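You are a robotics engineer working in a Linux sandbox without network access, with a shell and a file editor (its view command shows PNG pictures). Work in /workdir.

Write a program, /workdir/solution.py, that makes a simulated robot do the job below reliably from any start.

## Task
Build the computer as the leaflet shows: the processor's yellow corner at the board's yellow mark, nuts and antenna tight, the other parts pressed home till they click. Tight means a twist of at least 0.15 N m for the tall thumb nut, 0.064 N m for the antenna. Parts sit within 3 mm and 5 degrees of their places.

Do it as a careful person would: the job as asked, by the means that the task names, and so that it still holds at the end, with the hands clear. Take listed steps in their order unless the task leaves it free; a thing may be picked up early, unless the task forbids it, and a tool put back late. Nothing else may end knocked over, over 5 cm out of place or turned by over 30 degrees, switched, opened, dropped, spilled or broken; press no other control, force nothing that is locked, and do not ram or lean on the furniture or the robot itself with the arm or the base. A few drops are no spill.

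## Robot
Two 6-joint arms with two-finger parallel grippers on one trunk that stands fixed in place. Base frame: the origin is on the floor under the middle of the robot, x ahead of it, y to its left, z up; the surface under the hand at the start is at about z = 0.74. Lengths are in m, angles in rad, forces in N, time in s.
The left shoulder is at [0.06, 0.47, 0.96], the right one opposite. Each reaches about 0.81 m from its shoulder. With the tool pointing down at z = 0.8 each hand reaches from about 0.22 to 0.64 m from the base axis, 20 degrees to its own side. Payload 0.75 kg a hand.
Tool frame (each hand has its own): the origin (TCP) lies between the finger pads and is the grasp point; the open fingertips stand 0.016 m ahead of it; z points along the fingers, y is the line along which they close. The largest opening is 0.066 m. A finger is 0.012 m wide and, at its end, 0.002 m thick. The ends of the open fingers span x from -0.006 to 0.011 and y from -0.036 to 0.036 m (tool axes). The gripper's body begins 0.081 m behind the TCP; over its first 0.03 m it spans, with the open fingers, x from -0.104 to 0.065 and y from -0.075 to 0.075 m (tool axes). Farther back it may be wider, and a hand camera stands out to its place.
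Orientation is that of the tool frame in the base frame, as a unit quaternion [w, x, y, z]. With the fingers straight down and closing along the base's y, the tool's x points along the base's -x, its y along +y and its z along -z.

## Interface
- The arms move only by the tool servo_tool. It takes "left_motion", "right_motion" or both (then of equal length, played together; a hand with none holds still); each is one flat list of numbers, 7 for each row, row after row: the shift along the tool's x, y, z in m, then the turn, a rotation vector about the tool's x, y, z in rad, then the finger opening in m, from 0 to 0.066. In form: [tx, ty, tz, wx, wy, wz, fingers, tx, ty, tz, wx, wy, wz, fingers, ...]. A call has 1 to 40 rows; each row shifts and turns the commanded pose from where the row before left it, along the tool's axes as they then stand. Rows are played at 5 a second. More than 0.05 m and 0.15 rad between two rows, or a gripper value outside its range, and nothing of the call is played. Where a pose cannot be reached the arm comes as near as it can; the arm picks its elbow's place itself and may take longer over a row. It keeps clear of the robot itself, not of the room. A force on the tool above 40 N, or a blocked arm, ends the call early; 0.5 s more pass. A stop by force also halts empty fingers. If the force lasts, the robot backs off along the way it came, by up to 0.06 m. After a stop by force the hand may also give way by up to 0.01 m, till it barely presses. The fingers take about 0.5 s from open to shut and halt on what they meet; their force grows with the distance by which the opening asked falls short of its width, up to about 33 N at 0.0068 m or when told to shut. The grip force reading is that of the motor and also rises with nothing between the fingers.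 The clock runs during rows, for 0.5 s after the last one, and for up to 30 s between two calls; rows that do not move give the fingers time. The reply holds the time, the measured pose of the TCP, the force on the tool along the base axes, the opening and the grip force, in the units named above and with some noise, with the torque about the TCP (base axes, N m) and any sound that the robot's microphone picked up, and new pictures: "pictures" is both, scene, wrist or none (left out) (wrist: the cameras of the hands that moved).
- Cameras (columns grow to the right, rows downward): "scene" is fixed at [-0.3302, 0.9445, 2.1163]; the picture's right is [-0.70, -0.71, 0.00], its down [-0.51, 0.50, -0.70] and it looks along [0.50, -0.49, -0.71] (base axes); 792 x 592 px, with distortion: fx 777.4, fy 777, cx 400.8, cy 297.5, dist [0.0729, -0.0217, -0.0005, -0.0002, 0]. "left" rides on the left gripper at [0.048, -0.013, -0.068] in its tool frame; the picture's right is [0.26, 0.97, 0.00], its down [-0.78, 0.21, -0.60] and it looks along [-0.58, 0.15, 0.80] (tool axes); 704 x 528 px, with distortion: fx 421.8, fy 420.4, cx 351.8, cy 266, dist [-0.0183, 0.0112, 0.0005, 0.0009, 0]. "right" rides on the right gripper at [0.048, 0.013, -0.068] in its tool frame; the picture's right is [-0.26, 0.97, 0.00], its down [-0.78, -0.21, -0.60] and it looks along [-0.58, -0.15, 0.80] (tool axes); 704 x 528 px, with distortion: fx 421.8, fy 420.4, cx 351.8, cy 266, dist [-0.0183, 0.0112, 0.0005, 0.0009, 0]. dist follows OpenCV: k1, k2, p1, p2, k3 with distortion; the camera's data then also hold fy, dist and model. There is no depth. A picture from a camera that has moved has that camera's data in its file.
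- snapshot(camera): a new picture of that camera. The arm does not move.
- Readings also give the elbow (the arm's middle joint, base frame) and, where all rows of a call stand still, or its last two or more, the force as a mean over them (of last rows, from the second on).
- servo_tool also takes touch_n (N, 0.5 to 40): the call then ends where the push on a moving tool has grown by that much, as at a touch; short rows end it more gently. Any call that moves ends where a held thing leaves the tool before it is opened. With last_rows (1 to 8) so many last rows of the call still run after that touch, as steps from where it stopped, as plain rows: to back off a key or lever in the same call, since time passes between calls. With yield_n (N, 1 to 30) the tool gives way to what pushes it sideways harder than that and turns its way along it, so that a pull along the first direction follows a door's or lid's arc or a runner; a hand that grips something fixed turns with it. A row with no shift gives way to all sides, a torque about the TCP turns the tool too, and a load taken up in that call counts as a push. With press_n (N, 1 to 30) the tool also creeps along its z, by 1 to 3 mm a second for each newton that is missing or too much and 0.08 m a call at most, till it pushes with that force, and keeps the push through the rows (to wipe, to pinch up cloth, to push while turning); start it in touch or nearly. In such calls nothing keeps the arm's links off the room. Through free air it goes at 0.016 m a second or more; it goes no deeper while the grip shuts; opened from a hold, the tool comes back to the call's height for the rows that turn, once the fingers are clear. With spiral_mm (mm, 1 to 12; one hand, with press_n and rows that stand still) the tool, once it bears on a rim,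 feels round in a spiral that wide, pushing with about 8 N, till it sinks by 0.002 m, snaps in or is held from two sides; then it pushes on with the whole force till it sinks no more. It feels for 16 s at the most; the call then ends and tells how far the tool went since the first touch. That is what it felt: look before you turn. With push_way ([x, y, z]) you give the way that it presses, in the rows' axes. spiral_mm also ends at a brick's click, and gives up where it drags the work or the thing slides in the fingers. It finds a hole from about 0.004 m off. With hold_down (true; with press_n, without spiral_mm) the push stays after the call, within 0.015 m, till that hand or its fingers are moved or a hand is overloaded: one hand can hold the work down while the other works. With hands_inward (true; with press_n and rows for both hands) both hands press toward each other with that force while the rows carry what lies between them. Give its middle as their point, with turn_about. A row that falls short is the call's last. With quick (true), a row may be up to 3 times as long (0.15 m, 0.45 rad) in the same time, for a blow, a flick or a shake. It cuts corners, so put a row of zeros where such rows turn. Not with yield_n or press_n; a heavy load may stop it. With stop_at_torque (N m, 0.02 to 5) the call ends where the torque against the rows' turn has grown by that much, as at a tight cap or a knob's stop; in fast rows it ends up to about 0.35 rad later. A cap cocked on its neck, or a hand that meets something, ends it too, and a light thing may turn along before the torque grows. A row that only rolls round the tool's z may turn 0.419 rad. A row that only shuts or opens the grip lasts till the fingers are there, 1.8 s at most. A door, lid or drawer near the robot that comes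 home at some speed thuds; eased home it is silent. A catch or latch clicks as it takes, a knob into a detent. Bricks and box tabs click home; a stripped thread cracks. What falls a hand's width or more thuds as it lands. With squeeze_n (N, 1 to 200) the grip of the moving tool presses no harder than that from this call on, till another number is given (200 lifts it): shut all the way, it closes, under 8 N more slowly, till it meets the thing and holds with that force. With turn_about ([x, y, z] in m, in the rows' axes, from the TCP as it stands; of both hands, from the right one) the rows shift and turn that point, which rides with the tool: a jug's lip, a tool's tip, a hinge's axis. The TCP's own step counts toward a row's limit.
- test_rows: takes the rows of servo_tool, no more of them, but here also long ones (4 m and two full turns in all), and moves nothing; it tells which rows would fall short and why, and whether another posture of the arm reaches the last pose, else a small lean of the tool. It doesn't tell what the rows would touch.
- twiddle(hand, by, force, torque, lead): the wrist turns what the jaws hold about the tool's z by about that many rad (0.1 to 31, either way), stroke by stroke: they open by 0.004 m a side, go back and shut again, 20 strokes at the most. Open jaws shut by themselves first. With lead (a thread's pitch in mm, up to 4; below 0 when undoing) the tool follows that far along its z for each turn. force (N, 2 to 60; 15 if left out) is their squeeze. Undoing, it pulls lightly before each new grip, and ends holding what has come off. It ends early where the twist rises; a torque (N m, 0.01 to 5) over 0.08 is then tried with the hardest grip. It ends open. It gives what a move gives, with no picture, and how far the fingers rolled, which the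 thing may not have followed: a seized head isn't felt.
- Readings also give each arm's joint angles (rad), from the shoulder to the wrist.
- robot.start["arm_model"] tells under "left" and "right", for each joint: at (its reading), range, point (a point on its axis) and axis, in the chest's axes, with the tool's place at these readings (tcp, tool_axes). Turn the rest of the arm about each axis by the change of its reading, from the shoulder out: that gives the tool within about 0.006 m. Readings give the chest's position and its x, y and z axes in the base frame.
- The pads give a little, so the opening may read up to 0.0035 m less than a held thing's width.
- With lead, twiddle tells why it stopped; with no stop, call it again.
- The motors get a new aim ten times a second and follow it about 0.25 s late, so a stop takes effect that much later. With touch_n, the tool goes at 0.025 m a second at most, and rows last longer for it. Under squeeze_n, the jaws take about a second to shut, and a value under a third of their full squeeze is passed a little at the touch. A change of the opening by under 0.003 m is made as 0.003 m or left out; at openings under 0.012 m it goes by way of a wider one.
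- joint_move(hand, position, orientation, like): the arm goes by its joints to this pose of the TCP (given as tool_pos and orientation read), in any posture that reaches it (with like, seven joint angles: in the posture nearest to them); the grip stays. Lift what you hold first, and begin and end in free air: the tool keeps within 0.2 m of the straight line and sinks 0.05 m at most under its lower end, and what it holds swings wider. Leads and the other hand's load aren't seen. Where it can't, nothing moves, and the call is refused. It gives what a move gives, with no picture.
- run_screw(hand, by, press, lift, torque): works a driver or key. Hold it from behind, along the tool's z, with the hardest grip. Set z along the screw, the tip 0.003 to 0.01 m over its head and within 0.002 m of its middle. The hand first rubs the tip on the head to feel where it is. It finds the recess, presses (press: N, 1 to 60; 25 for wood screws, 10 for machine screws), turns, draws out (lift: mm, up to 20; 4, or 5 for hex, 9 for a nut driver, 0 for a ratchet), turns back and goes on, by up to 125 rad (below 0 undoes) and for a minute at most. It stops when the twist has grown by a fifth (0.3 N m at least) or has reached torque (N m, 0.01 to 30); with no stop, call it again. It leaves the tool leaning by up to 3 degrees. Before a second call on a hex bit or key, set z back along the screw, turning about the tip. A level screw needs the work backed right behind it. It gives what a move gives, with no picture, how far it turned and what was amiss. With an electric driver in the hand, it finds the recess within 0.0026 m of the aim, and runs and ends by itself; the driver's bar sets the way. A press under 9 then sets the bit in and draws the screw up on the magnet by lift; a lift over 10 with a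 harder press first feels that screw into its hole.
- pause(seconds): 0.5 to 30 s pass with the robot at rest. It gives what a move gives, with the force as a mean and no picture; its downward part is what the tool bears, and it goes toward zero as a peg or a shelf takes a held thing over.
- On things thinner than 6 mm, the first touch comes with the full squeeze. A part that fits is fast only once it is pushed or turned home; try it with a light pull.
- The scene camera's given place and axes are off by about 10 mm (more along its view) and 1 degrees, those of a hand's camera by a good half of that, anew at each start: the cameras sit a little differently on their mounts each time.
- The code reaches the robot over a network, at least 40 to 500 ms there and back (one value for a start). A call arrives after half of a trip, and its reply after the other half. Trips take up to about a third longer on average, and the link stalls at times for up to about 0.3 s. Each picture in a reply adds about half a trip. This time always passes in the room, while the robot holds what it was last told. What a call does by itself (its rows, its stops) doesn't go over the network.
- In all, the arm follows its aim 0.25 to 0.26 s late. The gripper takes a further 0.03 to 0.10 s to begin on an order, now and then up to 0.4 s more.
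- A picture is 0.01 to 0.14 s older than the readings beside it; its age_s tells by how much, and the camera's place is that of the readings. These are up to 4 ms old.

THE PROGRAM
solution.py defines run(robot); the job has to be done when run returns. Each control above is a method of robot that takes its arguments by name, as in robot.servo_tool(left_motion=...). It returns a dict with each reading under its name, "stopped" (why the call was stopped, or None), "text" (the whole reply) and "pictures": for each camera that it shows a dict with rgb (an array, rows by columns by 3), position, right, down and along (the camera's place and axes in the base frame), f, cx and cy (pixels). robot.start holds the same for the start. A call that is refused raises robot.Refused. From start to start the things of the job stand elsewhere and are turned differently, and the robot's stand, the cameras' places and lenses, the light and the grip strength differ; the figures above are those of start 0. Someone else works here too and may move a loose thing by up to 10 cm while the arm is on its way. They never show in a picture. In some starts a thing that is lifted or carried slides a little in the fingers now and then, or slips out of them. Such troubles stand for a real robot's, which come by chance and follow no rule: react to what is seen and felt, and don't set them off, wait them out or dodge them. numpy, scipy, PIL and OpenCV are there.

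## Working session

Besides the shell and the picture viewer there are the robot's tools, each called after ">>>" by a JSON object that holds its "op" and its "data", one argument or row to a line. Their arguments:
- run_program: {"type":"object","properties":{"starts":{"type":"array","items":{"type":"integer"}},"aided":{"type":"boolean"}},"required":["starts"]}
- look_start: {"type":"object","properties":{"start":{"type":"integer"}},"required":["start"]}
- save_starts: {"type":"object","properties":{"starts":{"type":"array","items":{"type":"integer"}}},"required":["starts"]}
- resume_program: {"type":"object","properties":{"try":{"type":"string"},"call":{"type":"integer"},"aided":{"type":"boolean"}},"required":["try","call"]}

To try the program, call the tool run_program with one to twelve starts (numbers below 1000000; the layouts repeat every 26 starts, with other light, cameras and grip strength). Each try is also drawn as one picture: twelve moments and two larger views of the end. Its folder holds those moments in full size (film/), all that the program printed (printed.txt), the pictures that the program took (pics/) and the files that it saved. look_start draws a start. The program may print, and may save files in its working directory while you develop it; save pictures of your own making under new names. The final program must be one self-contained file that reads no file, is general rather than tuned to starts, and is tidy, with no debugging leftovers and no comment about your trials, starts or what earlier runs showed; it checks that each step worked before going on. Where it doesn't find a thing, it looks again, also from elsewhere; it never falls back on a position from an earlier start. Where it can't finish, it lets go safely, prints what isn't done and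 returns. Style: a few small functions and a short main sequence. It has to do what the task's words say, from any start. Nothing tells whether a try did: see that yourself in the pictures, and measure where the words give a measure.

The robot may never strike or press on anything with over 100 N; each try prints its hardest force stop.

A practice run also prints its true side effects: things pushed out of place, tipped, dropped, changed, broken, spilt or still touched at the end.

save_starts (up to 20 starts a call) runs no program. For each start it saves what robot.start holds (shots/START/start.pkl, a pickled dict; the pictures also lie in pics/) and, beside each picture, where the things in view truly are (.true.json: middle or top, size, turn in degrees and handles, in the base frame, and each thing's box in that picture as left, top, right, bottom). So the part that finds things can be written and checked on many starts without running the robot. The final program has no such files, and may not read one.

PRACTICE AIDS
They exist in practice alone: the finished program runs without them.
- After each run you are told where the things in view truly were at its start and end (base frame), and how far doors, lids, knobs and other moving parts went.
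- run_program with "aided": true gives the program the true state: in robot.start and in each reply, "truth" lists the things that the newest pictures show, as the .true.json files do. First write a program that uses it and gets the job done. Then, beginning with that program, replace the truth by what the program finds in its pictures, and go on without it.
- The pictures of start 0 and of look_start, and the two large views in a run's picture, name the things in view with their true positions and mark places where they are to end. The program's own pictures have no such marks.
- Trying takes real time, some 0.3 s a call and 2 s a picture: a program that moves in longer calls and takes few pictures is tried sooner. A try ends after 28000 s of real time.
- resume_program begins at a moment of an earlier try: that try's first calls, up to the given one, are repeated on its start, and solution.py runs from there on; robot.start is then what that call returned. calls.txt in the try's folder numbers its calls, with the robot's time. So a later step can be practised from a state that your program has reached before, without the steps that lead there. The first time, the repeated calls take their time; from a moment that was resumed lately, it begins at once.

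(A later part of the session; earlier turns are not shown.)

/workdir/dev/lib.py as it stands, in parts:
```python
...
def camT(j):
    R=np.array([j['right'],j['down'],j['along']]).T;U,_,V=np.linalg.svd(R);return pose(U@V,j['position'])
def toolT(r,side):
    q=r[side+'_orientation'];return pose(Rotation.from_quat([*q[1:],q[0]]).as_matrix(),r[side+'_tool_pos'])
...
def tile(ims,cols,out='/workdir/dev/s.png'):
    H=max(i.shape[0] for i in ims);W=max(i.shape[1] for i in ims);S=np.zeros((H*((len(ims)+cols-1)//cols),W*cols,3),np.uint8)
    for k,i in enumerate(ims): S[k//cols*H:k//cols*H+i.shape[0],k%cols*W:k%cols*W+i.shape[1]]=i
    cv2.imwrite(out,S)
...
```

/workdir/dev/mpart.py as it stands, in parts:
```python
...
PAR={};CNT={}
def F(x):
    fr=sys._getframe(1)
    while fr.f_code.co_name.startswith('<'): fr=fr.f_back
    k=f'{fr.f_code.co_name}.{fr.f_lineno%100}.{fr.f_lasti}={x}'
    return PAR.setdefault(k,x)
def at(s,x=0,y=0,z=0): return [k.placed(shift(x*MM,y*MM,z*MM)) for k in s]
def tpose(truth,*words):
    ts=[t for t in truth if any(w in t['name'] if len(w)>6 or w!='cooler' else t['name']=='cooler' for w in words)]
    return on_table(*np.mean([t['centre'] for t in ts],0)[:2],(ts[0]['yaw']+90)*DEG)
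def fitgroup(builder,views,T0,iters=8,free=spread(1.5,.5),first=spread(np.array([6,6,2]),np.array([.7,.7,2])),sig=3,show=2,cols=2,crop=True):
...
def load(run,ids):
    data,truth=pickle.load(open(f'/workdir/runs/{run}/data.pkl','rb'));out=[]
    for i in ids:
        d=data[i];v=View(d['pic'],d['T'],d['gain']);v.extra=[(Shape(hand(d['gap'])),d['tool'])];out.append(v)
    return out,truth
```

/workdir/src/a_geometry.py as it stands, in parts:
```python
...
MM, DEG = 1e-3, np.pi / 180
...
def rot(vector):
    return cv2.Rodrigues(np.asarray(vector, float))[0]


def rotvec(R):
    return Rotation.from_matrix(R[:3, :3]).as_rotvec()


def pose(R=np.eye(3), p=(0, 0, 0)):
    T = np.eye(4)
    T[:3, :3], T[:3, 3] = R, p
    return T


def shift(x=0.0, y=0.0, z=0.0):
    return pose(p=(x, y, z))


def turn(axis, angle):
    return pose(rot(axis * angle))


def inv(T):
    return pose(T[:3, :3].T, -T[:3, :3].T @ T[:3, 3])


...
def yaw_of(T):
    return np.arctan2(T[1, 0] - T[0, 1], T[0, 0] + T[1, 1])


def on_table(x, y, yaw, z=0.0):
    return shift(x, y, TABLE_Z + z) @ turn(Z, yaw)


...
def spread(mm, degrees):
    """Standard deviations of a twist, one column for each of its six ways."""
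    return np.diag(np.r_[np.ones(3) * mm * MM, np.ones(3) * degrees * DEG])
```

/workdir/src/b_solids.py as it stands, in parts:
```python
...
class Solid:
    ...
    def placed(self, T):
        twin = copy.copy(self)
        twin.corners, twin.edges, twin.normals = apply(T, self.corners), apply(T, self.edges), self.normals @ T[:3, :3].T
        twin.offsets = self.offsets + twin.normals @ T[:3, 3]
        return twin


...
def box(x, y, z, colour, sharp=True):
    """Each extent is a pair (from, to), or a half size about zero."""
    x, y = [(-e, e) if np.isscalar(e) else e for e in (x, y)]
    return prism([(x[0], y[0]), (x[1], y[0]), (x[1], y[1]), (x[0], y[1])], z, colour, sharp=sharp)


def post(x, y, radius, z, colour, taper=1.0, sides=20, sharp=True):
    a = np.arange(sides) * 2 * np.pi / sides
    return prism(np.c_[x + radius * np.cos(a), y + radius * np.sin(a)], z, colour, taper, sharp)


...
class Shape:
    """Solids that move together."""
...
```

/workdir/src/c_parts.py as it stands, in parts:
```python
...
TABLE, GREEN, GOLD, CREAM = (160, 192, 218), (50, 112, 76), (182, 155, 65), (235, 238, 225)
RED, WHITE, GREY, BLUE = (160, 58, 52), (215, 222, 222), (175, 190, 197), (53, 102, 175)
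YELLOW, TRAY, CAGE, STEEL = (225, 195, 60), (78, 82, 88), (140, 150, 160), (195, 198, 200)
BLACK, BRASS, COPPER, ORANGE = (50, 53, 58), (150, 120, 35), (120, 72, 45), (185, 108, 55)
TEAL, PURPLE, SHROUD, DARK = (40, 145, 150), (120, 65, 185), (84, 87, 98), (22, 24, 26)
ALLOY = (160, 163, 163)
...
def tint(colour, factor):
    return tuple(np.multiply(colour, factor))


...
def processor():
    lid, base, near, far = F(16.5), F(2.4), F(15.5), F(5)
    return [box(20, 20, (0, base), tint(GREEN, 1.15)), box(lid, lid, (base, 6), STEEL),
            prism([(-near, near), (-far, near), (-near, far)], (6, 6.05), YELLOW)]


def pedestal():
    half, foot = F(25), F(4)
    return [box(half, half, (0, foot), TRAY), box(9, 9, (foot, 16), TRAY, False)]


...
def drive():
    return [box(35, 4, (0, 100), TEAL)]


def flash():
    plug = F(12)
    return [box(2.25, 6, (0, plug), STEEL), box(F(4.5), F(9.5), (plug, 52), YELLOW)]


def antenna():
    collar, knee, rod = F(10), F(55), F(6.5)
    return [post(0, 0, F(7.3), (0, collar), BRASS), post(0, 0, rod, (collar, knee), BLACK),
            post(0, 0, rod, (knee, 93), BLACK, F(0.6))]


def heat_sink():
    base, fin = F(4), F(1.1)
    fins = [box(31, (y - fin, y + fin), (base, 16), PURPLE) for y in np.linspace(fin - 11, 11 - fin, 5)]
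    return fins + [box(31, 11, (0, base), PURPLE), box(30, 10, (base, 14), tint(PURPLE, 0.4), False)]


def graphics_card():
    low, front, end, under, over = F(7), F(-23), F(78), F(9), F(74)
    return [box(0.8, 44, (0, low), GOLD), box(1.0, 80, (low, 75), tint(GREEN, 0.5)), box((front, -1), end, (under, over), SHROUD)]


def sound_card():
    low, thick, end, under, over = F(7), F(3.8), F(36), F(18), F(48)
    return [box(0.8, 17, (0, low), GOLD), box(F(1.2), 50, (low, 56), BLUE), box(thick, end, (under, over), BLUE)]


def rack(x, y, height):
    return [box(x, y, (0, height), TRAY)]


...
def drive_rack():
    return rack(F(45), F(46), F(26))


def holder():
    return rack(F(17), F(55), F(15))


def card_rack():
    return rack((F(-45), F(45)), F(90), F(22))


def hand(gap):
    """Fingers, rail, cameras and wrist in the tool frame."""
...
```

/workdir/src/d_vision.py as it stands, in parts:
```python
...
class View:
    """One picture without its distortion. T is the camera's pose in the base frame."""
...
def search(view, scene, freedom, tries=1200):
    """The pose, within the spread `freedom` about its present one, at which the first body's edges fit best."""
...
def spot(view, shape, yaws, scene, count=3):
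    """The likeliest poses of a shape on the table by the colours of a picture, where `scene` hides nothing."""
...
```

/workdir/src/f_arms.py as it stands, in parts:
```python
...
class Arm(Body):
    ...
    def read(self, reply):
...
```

View /workdir/dev/s.png

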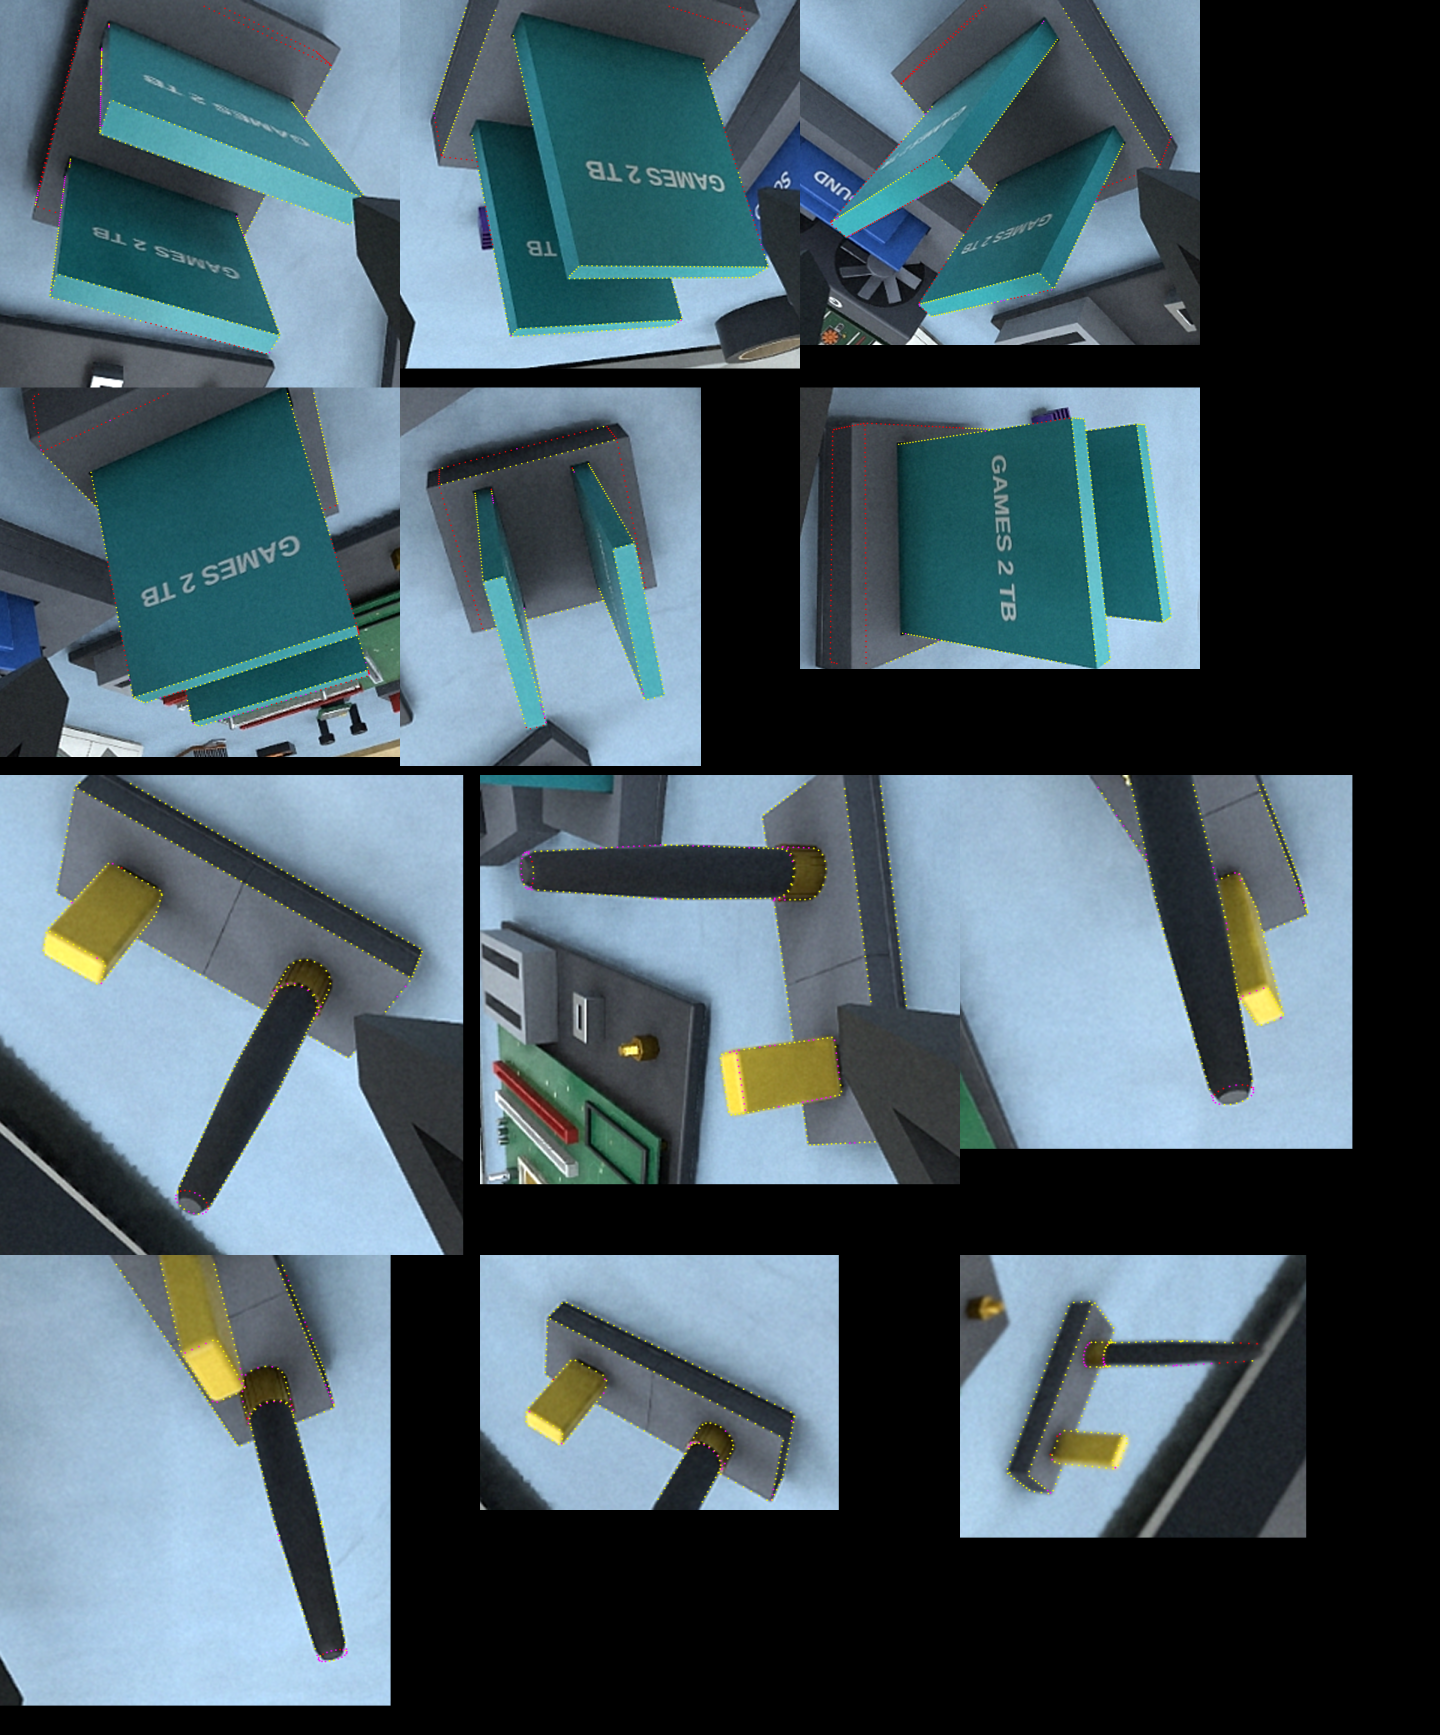

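```bash
cd /workdir && python3 - <<'E'
s=open('src/c_parts.py').read()
s=s.replace("box(F(4.5), F(9.5), (plug, 52), YELLOW)","box(4.2, 9.2, (plug, 52), YELLOW)").replace("plug = F(12)","plug = F(12.5)")
s=s.replace("collar, knee, rod = F(10), F(55), F(6.5)","collar, knee, rod = 12.3, 53, 6.7").replace("F(7.3)","7.3").replace("F(0.6))]\n\n\ndef heat","0.6)]\n\n\ndef heat")
s=s.replace("rack(F(17), F(55), F(15))","rack(18, 55, 15)").replace("(150, 120, 35)","(115, 95, 35)").replace("(225, 195, 60)","(215, 190, 68)").replace("(40, 145, 150)","(50, 145, 157)")
open('src/c_parts.py','w').write(s)
E
cat > dev/t.py <<'E'
exec(open('/workdir/dev/mpart.py').read())
vs,truth=load('009_start3',[25,26,27,28,33,35,23])
def g():
    return rack(F(43),F(50),F(22))+at(drive(),0,24,4)+at(drive(),0,-24,4)
T=tpose(truth,'teal drive')@shift(.002,0,-.005)
fitgroup(g,vs[:6],T,iters=12,sig=4,first=spread(2,.5),cols=3)
PAR.clear()
vs,truth=load('009_start3',[33,34,35,36,27,26])
def g():
    return card_rack()+at(graphics_card(),F(34),0,5)+at(sound_card(),F(-25),0,5)
T=tpose(truth,'card')@shift(.002,0,-.005)
fitgroup(g,vs[:6],T,iters=12,sig=4,first=spread(2,.5),cols=3)
im=cv2.imread('dev/s.png');cv2.imwrite('dev/s.png',cv2.resize(im,None,fx=.75,fy=.75,interpolation=cv2.INTER_AREA))
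E
time python3 dev/t.py
```

```text
q [0.63, 0.81, 0.64, 0.68, 0.79, 0.79]
g.4.24=43=42.97 g.4.44=50=49.94 g.4.64=22=21.70
[ 0.2 -0.  -0.1  0.   0.   0.4]
[-0.3  0.3 -0.   0.   0.1  0.6]
[ 0.7  1.1  1.6 -0.1  0.   0.5]
[0.6 0.  0.7 0.1 0.3 0.3]
[-0.4 -0.5 -0.6 -0.   0.2  0.5]
[ 0.1 -0.8  0.2 -0.1  0.1  0.7]
[ 50 145 157] seen [ 52. 146. 159.]; [78 82 88] seen [66. 73. 79.]; q [0.55, 0.57, 0.59, 0.49, 0.5, 0.4]
card_rack.83.24=-45=-44.04(±0.6) card_rack.83.44=45=44.62(±0.7) card_rack.83.66=90=90.14 card_rack.83.86=22=25.94 graphics_card.57.14=7=7.00(±4.0) graphics_card.57.34=-23=-23.96 graphics_card.57.54=78=79.04 graphics_card.57.74=9=9.00(±4.0) graphics_card.57.94=74=71.55 g.10.60=34=34.86(±0.6) sound_card.62.14=7=7.00(±4.0) sound_card.62.34=3.8=3.61 sound_card.62.54=36=34.42(±0.2) sound_card.62.74=18=18.00(±4.0) sound_card.62.94=48=47.21 sound_card.63.174=1.2=1.16 g.10.124=-25=-25.43(±0.6)
[-0.1 -0.6 -1.9 -0.6  0.2  0.8]
[ 1.5 -0.6 -0.4  0.  -0.5  0.3]
[ 0.3  2.1  1.5  0.2 -0.   0.9]
[ 0.1  1.  -0.4  0.4  0.1  0.5]
[ 2.8  0.7  0.7 -0.1 -0.4  0.7]
[ 1.2  2.  -0.5  1.  -0.7  1.7]
[25 56 38] seen [36. 48. 47.]; [ 53 102 175] seen [ 55. 102. 188.]; [78 82 88] seen [ 85.  94. 106.]; [84 87 98] seen [73. 82. 93.]; 
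real	0m3.608s
user	0m4.298s
sys	0m0.177s
```

View /workdir/dev/s.png

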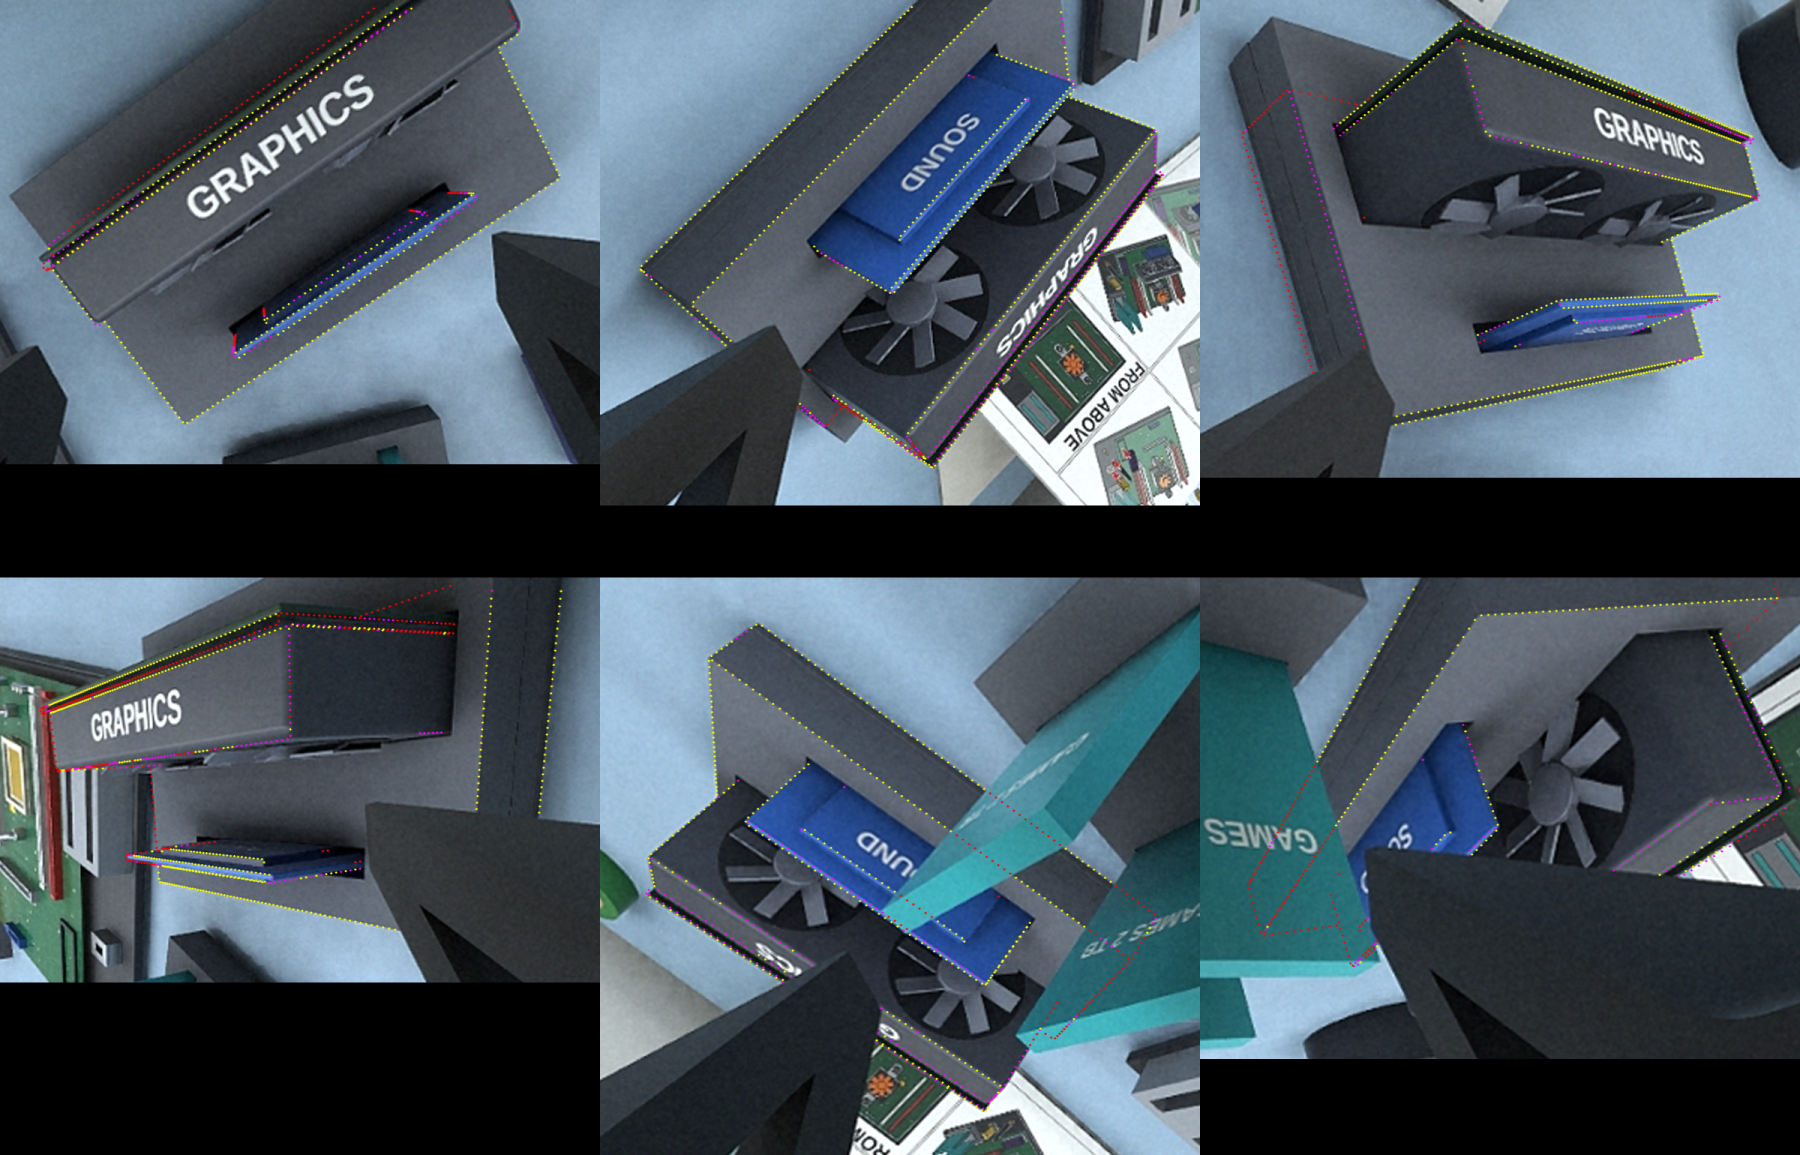

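```bash
cd /workdir && python3 - <<'E'
s=open('src/c_parts.py').read()
s=s.replace("rack(F(45), F(46), F(26))","rack(43, 50, 22)").replace("rack((F(-45), F(45)), F(90), F(22))","rack(F(60), F(90), F(26))")
a=s.index('def graphics_card():');b=s.index('def sound_card(')
s=s[:a]+'''def graphics_card():
    low, front, back, end, under, over = F(7), F(-24), F(-2), F(79), F(9), F(72)
    radius, apart, height = F(29), F(38), F(41)
    fans = [post(0, 0, radius, (0, 0.05), DARK, sides=28).placed(shift(front * MM, apart * s * MM, height * MM) @ turn(Y, -np.pi / 2)) for s in (-1, 1)]
    return fans + [box(0.8, 44, (0, low), GOLD), box(1.0, 80, (low, 75), tint(GREEN, 0.5)), box((front, back), end, (under, over), SHROUD)]


'''+s[b:]
s=s.replace("F(7), F(3.8), F(36), F(18), F(48)","F(7), 3.7, 34.5, F(18), 47.3").replace("F(1.2)","1.1").replace("(84, 87, 98)","(75, 82, 93)")
open('src/c_parts.py','w').write(s)
E
cat > dev/t.py <<'E'
exec(open('/workdir/dev/mpart.py').read())
vs,truth=load('009_start3',[33,34,35,36,27,26])
Td=tpose(truth,'teal drive')@shift(.002,0,-.005)
for v in vs: v.extra.append((Shape(drive_rack()+at(drive(),0,24,4)+at(drive(),0,-24,4)),Td))
def g():
    return card_rack()+at(graphics_card(),F(19),0,5)+at(sound_card(),F(-41),0,5)
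T=tpose(truth,'card')@shift(.018,0,-.005)
fitgroup(g,vs[:6],T,iters=12,sig=4,first=spread(2,.5),cols=3)
im=cv2.imread('dev/s.png');a=cv2.resize(im,None,fx=.55,fy=.55,interpolation=cv2.INTER_AREA)
L=pickle.load(open('runs/005_start0/log.pkl','rb'));print(type(L),len(L),L[0].keys())
cv2.imwrite('dev/s.png',a)
ims=[cv2.resize(cv2.imread(f'dev/m/{k}.png'),(440,330)) for k in (35,36,37,43,44,45)]
tile(ims,3,'dev/s2.png');b=cv2.imread('dev/s2.png')
cv2.imwrite('dev/s.png',np.vstack([np.pad(x,((0,0),(0,max(a.shape[1],b.shape[1])-x.shape[1]),(0,0))) for x in (a,b)]))
E
time python3 dev/t.py; head -c 900 dev/mboard3.py
```

```text
q [0.34, 0.59, 0.65, 0.41, 0.59, 0.64]
card_rack.85.24=60=60.13(±0.2) card_rack.85.44=90=90.56 card_rack.85.64=26=25.95 graphics_card.57.14=7=7.00(±4.0) graphics_card.57.34=-24=-26.07 graphics_card.57.54=-2=-1.78 graphics_card.57.74=79=79.95 graphics_card.57.94=9=9.00(±4.0) graphics_card.57.114=72=72.28 graphics_card.58.146=29=29.30 graphics_card.58.166=38=38.25 graphics_card.58.186=41=39.74 g.6.60=19=21.19(±0.2) sound_card.64.14=7=7.00(±4.0) sound_card.64.38=18=18.00(±4.0) g.6.124=-41=-41.20(±0.2)
[-0.6 -1.  -5.1 -1.1 -0.3  1. ]
[ 2.1  0.6 -1.6  0.3 -0.1  0.7]
[ 0.7 -1.8 -1.5 -0.   0.2  0.8]
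[ 0.   1.7 -0.7  0.4 -0.1  0.5]
[ 3.6  0.7 -0.2 -0.  -0.   0.8]
[ 2.2 -1.3 -1.9  0.2 -0.   1. ]
[25 56 38] seen [37. 49. 45.]; [ 53 102 175] seen [ 53.  99. 189.]; [75 82 93] seen [75. 83. 93.]; [78 82 88] seen [ 86.  95. 106.]; [22 24 26] seen [60. 68. 80.]; <class 'list'> 64 dict_keys(['side', 'C', 'r', 'tag'])
from mboard import *
import kin
P,_=pickle.load(open('board.pkl','rb'));P={k:v/1.0137 for k,v in P.items()};sh=build(P)[0]
L=[l for l in pickle.load(open('../runs/006_start0/log.pkl','rb')) if l['tag'] and l['tag'][:2]=='bl' and l['r']['pictures']]
L0=[l for l in pickle.load(open('../runs/005_start0/log.pkl','rb')) if l['tag'] and l['side']=='left']
V=masked_views(L+L0)[:len(L)];B=on_table(.626,.08,0,-.01)@turn(X,-.06)@turn(Y,.04);out=[]
for v in V:
    sc=[(sh,B)]
    for f in (spread(6,1.5),): sc[0]=(sh,search(v,sc,0,f))
    q,_=refine(v,sc,{0:spread(10,5)},{0:sc[0][1]});B=sc[0][1]
    out.append((v.l['tag'],toolT(v.l['r'],'left'),v.T,B,q[0][0],v.l['C']))
pickle.dump(out,open('bl.pkl','wb'))
t,T0,C0,B0,_,_=out[0];mount=inv(T0)@C0;q0=kin.ik('left',T0)
np.set_printoptions(precision=1)
for t,T,C,B,q,Cm in out:
    true=B0@inv(B)@C@inv(mount)
    print(t,round(q,2),(kin.ik('left',T)-q0)*1e
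real	0m2.652s
user	0m3.242s
sys	0m0.236s
```

View /workdir/dev/s.png

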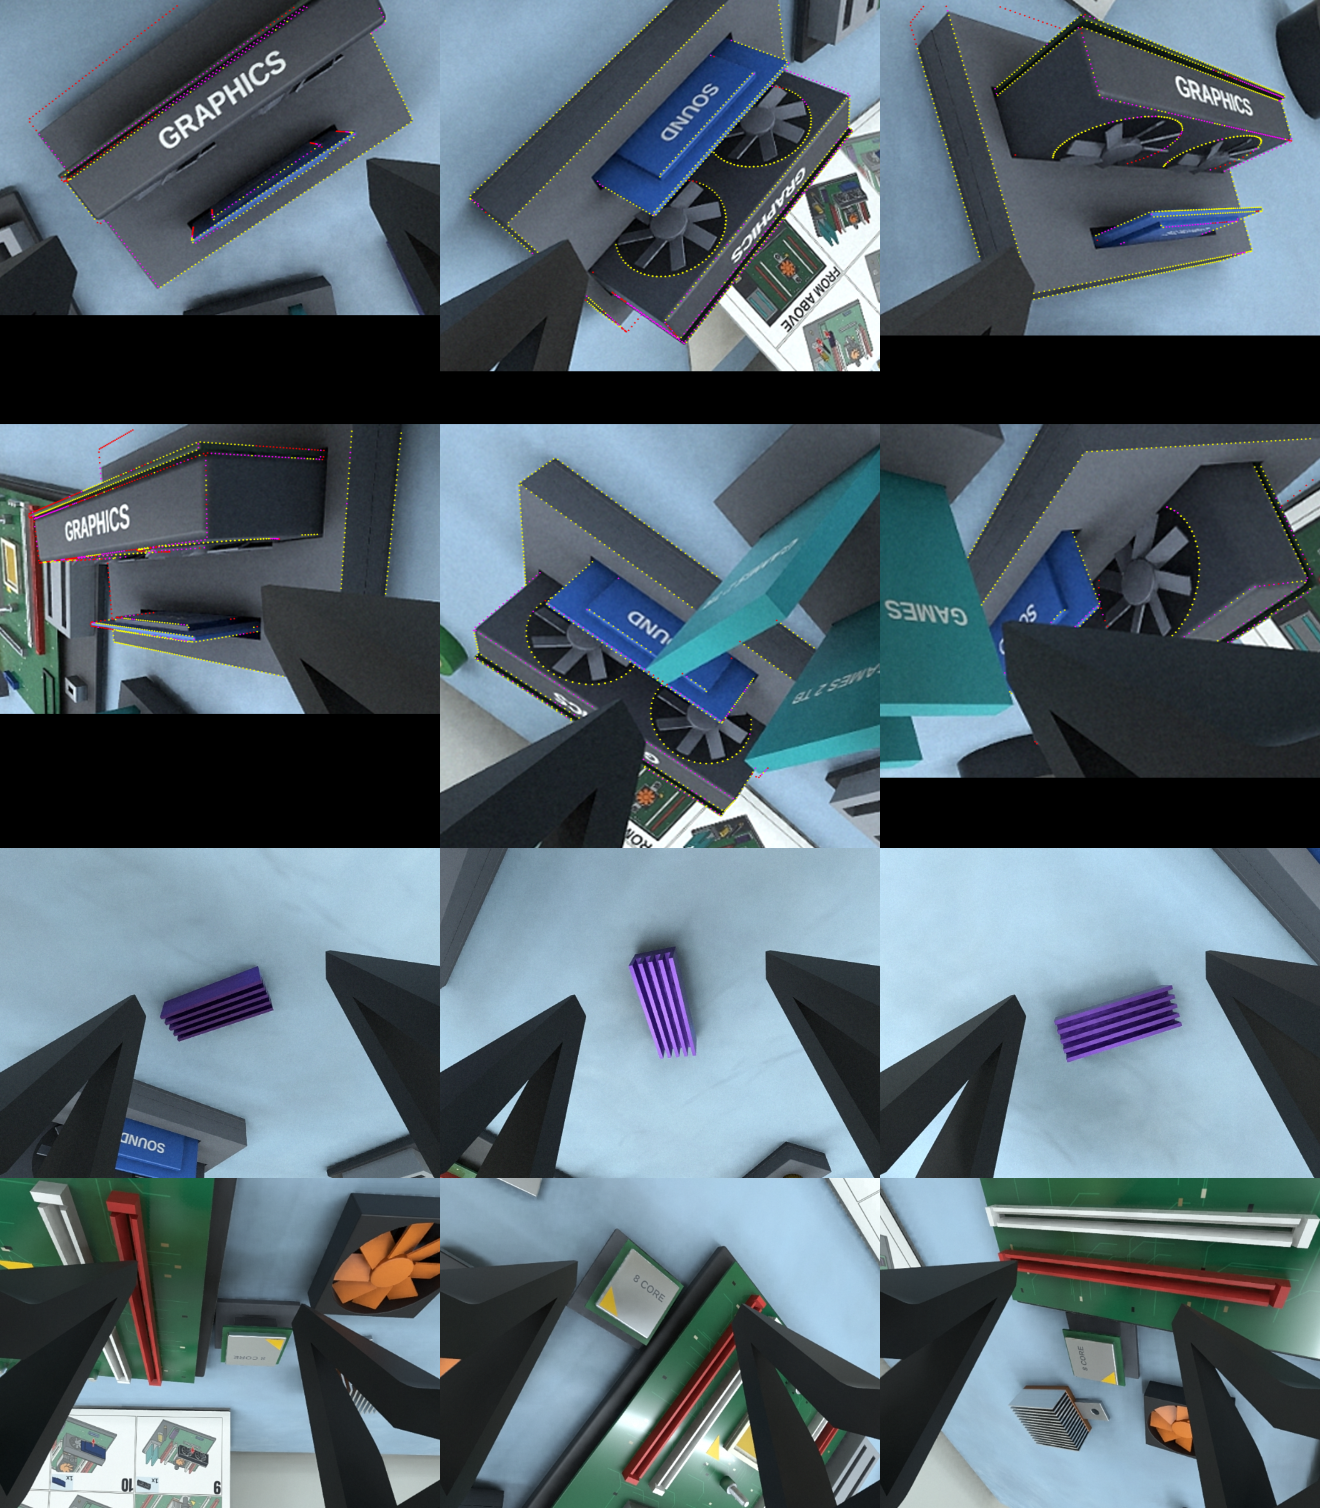

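```bash
cd /workdir && sed -i 's/rack(F(60), F(90), F(26))/rack(F(56), F(90), F(26))/; s/F(7), F(-24), F(-2), F(79), F(9), F(72)/F(7), F(-25), F(-2), F(79), F(9), F(72)/' src/c_parts.py && cat >> dev/mpart.py <<'E'
def load5(ids):
    L=pickle.load(open('/workdir/runs/005_start0/log.pkl','rb'));L=[l for l in L if l['r'].get('pictures')]
    return L
E
cat > dev/t.py <<'E'
exec(open('/workdir/dev/mpart.py').read())
vs,truth=load('009_start3',[33,34,35,36,27,26])
Td=tpose(truth,'teal drive')@shift(.002,0,-.005)
for v in vs: v.extra.append((Shape(drive_rack()+at(drive(),0,24,4)+at(drive(),0,-24,4)),Td))
def g():
    return card_rack()+at(graphics_card(),F(24),0,5)+at(sound_card(),F(-37),0,5)
T=tpose(truth,'card')@shift(.015,0,-.005)
fitgroup(g,vs[:6],T,iters=12,sig=4,first=spread(2,.5),cols=3)
im=cv2.imread('dev/s.png');a=cv2.resize(im,None,fx=.55,fy=.55,interpolation=cv2.INTER_AREA)
L=pickle.load(open('runs/005_start0/log.pkl','rb'))
print([(i,l['tag']) for i,l in enumerate(L)][33:50])
E
time python3 dev/t.py; cat dev/sheet.py | head -20
```

```text
q [0.59, 0.61, 0.61, 0.48, 0.58, 0.66]
card_rack.85.24=56=55.34 card_rack.85.44=90=90.69 card_rack.85.64=26=25.93 graphics_card.57.14=7=7.00(±4.0) graphics_card.57.34=-25=-26.24 graphics_card.57.54=-2=-3.35 graphics_card.57.74=79=80.98 graphics_card.57.94=9=9.00(±4.0) graphics_card.57.114=72=73.32 graphics_card.58.146=29=29.30 graphics_card.58.166=38=38.30 graphics_card.58.186=41=39.76 g.6.60=24=26.27 sound_card.64.14=7=7.00(±4.0) sound_card.64.38=18=18.00(±4.0) g.6.124=-37=-36.46
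[-2.1 -0.7 -3.5  0.7  0.1  0.7]
[ 0.3  0.6 -1.8  0.2  0.1  0.6]
[-1.  -2.3 -1.9 -0.   0.2  0.8]
[-2.1  2.4 -1.5  0.3  0.1  0.5]
[ 2.2  0.4 -0.6 -0.   0.1  0.7]
[ 0.4 -1.6 -2.1  0.2  0.   1. ]
[25 56 38] seen [34. 50. 46.]; [ 53 102 175] seen [ 53.  99. 189.]; [75 82 93] seen [76. 83. 94.]; [78 82 88] seen [ 85.  94. 105.]; [22 24 26] seen [60. 68. 80.]; [(33, 'rparts'), (34, 'rparts'), (35, 'rparts'), (36, 'rparts'), (37, 'rparts'), (38, 'rparts'), (39, 'rparts'), (40, 'rparts'), (41, 'rparts'), (42, 'rparts'), (43, 'rparts'), (44, 'rparts'), (45, 'rparts'), (46, None), (47, 'lparts'), (48, 'lparts'), (49, 'lparts')]
import sys, cv2, numpy as np
def sheet(files, cols, scale, out):
    ims=[cv2.imread(f) for f in files]
    h=max(i.shape[0] for i in ims); w=max(i.shape[1] for i in ims)
    H=int(h*scale);W=int(w*scale)
    rows=(len(ims)+cols-1)//cols
    S=np.zeros((rows*H,cols*W,3),np.uint8)
    for k,(i,f) in enumerate(zip(ims,files)):
        i=cv2.resize(i,None,fx=scale,fy=scale,interpolation=cv2.INTER_AREA if scale<1 else cv2.INTER_CUBIC)[:H,:W].copy()
        cv2.putText(i,f[-28:],(3,12),0,0.4,(0,255,255),1)
        S[k//cols*H:k//cols*H+i.shape[0],k%cols*W:k%cols*W+i.shape[1]]=i
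    cv2.imwrite(out,S)
if __name__=='__main__':
    sheet(sys.argv[4:],int(sys.argv[2]),float(sys.argv[3]),sys.argv[1])
real	0m2.261s
user	0m3.100s
sys	0m0.119s
```

```bash
cd /workdir && sed -i 's/rack(F(56), F(90), F(26))/rack(55, 90, 26)/; s/F(7), F(-25), F(-2), F(79), F(9), F(72)/F(7), -26, -3, 80, F(9), 73/; s/F(29), F(38), F(41)/29, 38, 39.5/' src/c_parts.py && cat > dev/t.py <<'E'
exec(open('/workdir/dev/mpart.py').read())
import json
L=pickle.load(open('runs/005_start0/log.pkl','rb'));L=[l for l in L if l['r'].get('pictures')]
truth=json.load(open('shots/0/pics/000_scene.true.json'));truth=truth['things'] if isinstance(truth,dict) else truth
def views(ids,shape,yaw):
    out=[]
    for i in ids:
        l=L[i];s=l['side'];p=l['r']['pictures'][s];v=View(p,camT(p));v.extra=[(Shape(hand(.066)),toolT(l['r'],s))]
        c=v.rgb.reshape(-1,3)[::50];c=c[(c[:,2]>c[:,0]*1.15)&(c.sum(1)>380)];v.rgb*=np.float32(np.array(TABLE)/np.median(c,0))
        v.T0=spot(v,shape,yaw+np.array([-4,0,4])*DEG,v.extra)[0][1];out.append(v)
    return out
T=tpose(truth,'heat sink');vs=views([35,36,37],Shape(heat_sink()),yaw_of(T))
for v in vs: v.T0=search(v,[(Shape(heat_sink()),v.T0)],spread(8,3))
fitgroup(heat_sink,vs,T,iters=12,sig=1,first=spread(3,2),cols=3);a=cv2.imread('dev/s.png');PAR.clear()
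g=lambda: pedestal()+at(processor(),0,0,16)
T=tpose(truth,'processor');vs=views([43,44,45],Shape(g()),yaw_of(T))
for v in vs: v.T0=search(v,[(Shape(g()),v.T0)],spread(8,3))
fitgroup(g,vs,T,iters=12,sig=2,first=spread(3,2),cols=3);b=cv2.imread('dev/s.png')
cv2.imwrite('dev/s.png',cv2.resize(np.vstack([np.pad(x,((0,0),(0,max(a.shape[1],b.shape[1])-x.shape[1]),(0,0))) for x in (a,b)]),None,fx=.7,fy=.7,interpolation=cv2.INTER_AREA))
E
time python3 dev/t.py
```

```text
q [0.73, 0.71, 0.81]
heat_sink.51.14=4=6.37(±0.4) heat_sink.51.34=1.1=1.07
[-0.3  0.2 -0.4  0.1 -0.7 -0.2]
[ 0.9 -0.6  1.5 -0.7 -0.1 -0.4]
[ 0.  -0.1 -1.8  0.4  1.4 -0.2]
[48 26 74] seen [40. 20. 81.]; [120  65 185] seen [108.  75. 171.]; q [0.29, 0.11, 0.18]
pedestal.9.14=25=25.61(±0.2) pedestal.9.34=4=3.45 processor.3.14=16.5=17.29 processor.3.34=2.4=2.20 processor.3.54=15.5=15.61(±0.2) processor.3.74=5=4.48(±0.3)
[ 2.8 -3.2 -1.8 -4.8  0.4 -6.7]
[ 1.7  0.6 -1.5  0.6  1.6  0.2]
[ 3.4  3.5 -3.  -1.1 -1.  -0.5]
[ 57 128  87] seen [159. 166. 170.]; [78 82 88] seen [102. 108. 110.]; [195 198 200] seen [179. 198. 225.]; [215 190  68] seen [248. 210. 226.]; 
real	0m2.609s
user	0m4.172s
sys	0m0.198s
```

View /workdir/dev/s.png

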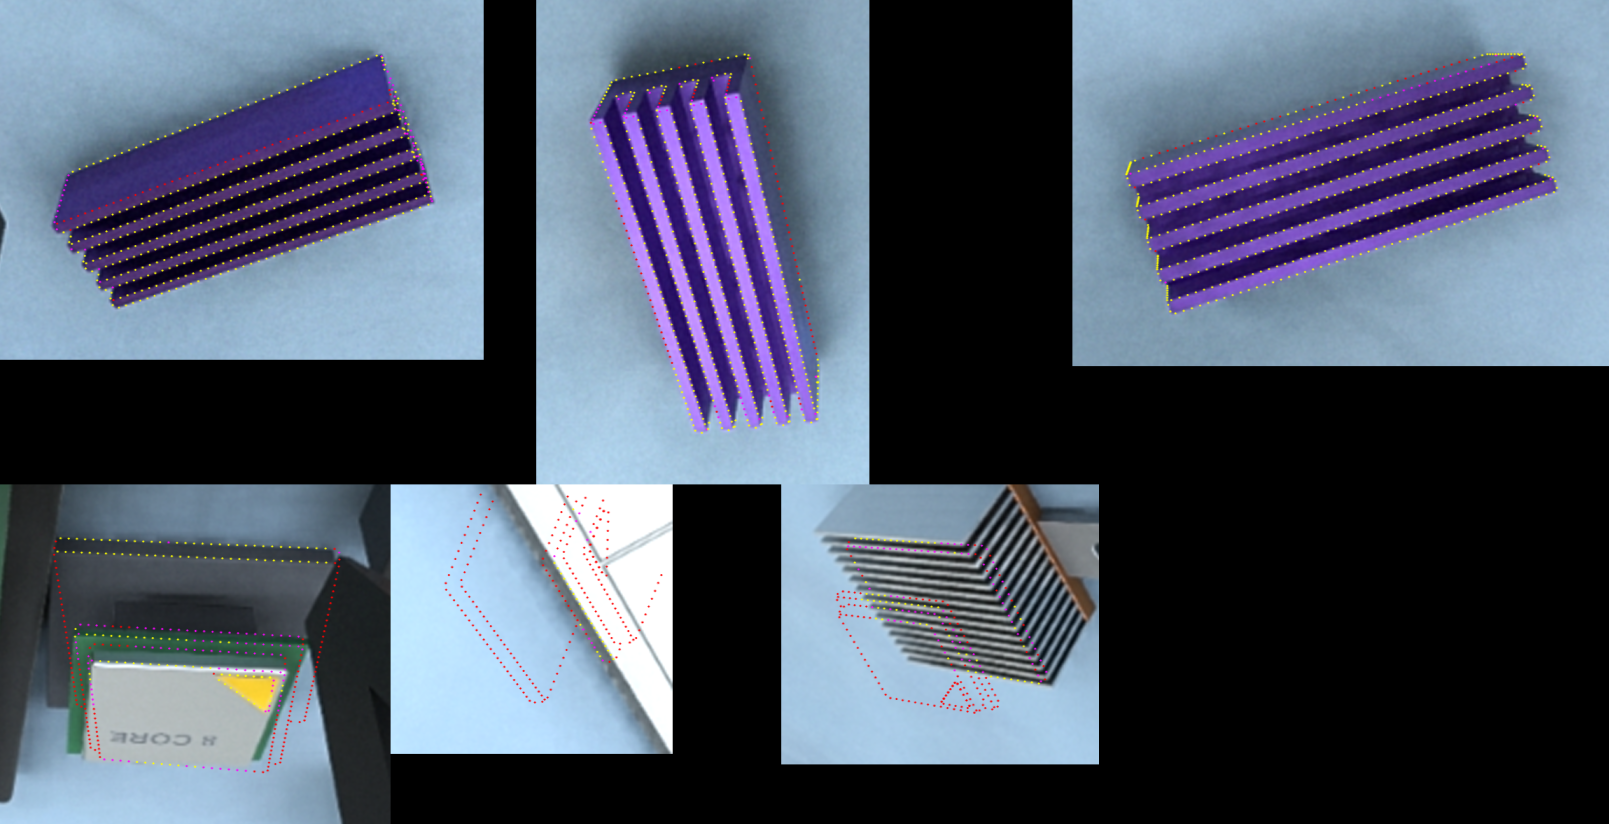

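```bash
cd /workdir && sed -i 's/base, fin = F(4), F(1.1)/base, fin = 6, 1.05/; s/(120, 65, 185)/(112, 70, 175)/; s/box(9, 9, (foot, 16), TRAY, False)/box(F(12), F(12), (foot, 16), tint(TRAY, 0.6))/' src/c_parts.py && python3 - <<'E'
s=open('dev/t.py').read()
s=s[:s.index("T=tpose(truth,'heat sink')")].replace("v.T0=spot(v,shape,yaw+np.array([-4,0,4])*DEG,v.extra)[0][1];","")+'''
g=lambda: pedestal()+at(processor(),0,0,16)
vs=views([43,44,45],None,0)
P=np.array([(-1,1),(-1,-1),(1,-1),(1,1)])*.017;P=np.c_[P,[.022]*4]
for v,c in zip(vs,([(285,159),(228,157),(226,188),(279,189)],[(156,123),(205,160),(238,112),(188,67)],[(239,206),(233,157),(186,157),(196,203)])):
    K=np.array([[v.f[0],0,v.c[0]],[0,v.f[1],v.c[1]],[0,0,1]]);G=inv(v.T)@on_table(.683,.276,0)
    ok,r,t=cv2.solvePnP(P,np.array(c)*1.6,K,None,rotvec(G).copy(),G[:3,3].copy(),True);v.T0=v.T@pose(rot(r),t.ravel())
fitgroup(g,vs,vs[0].T0,iters=14,sig=2,first=spread(1.5,2),free=spread(3,3),cols=3)
'''
open('dev/t.py','w').write(s)
E
time python3 dev/t.py
```

```text
q [0.51, 0.54, 0.45]
pedestal.9.14=25=24.92 pedestal.9.34=4=3.74 pedestal.10.102=12=14.94 pedestal.10.122=12=11.54(±0.8) processor.3.14=16.5=16.74 processor.3.34=2.4=1.95 processor.3.54=15.5=15.48 processor.3.74=5=4.30
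[-2.8 -1.3  1.1 -1.5  3.  -3.5]
[  2.8   0.5   2.5   1.9 -10.1   3.2]
[ -0.5  -4.2   2.6 -14.1   0.   -7.7]
[46 49 52] seen [52. 58. 64.]; [ 57 128  87] seen [53. 98. 77.]; [78 82 88] seen [69. 75. 83.]; [195 198 200] seen [159. 165. 166.]; [215 190  68] seen [228. 193.  54.]; 
real	0m0.996s
user	0m1.492s
sys	0m0.103s
```

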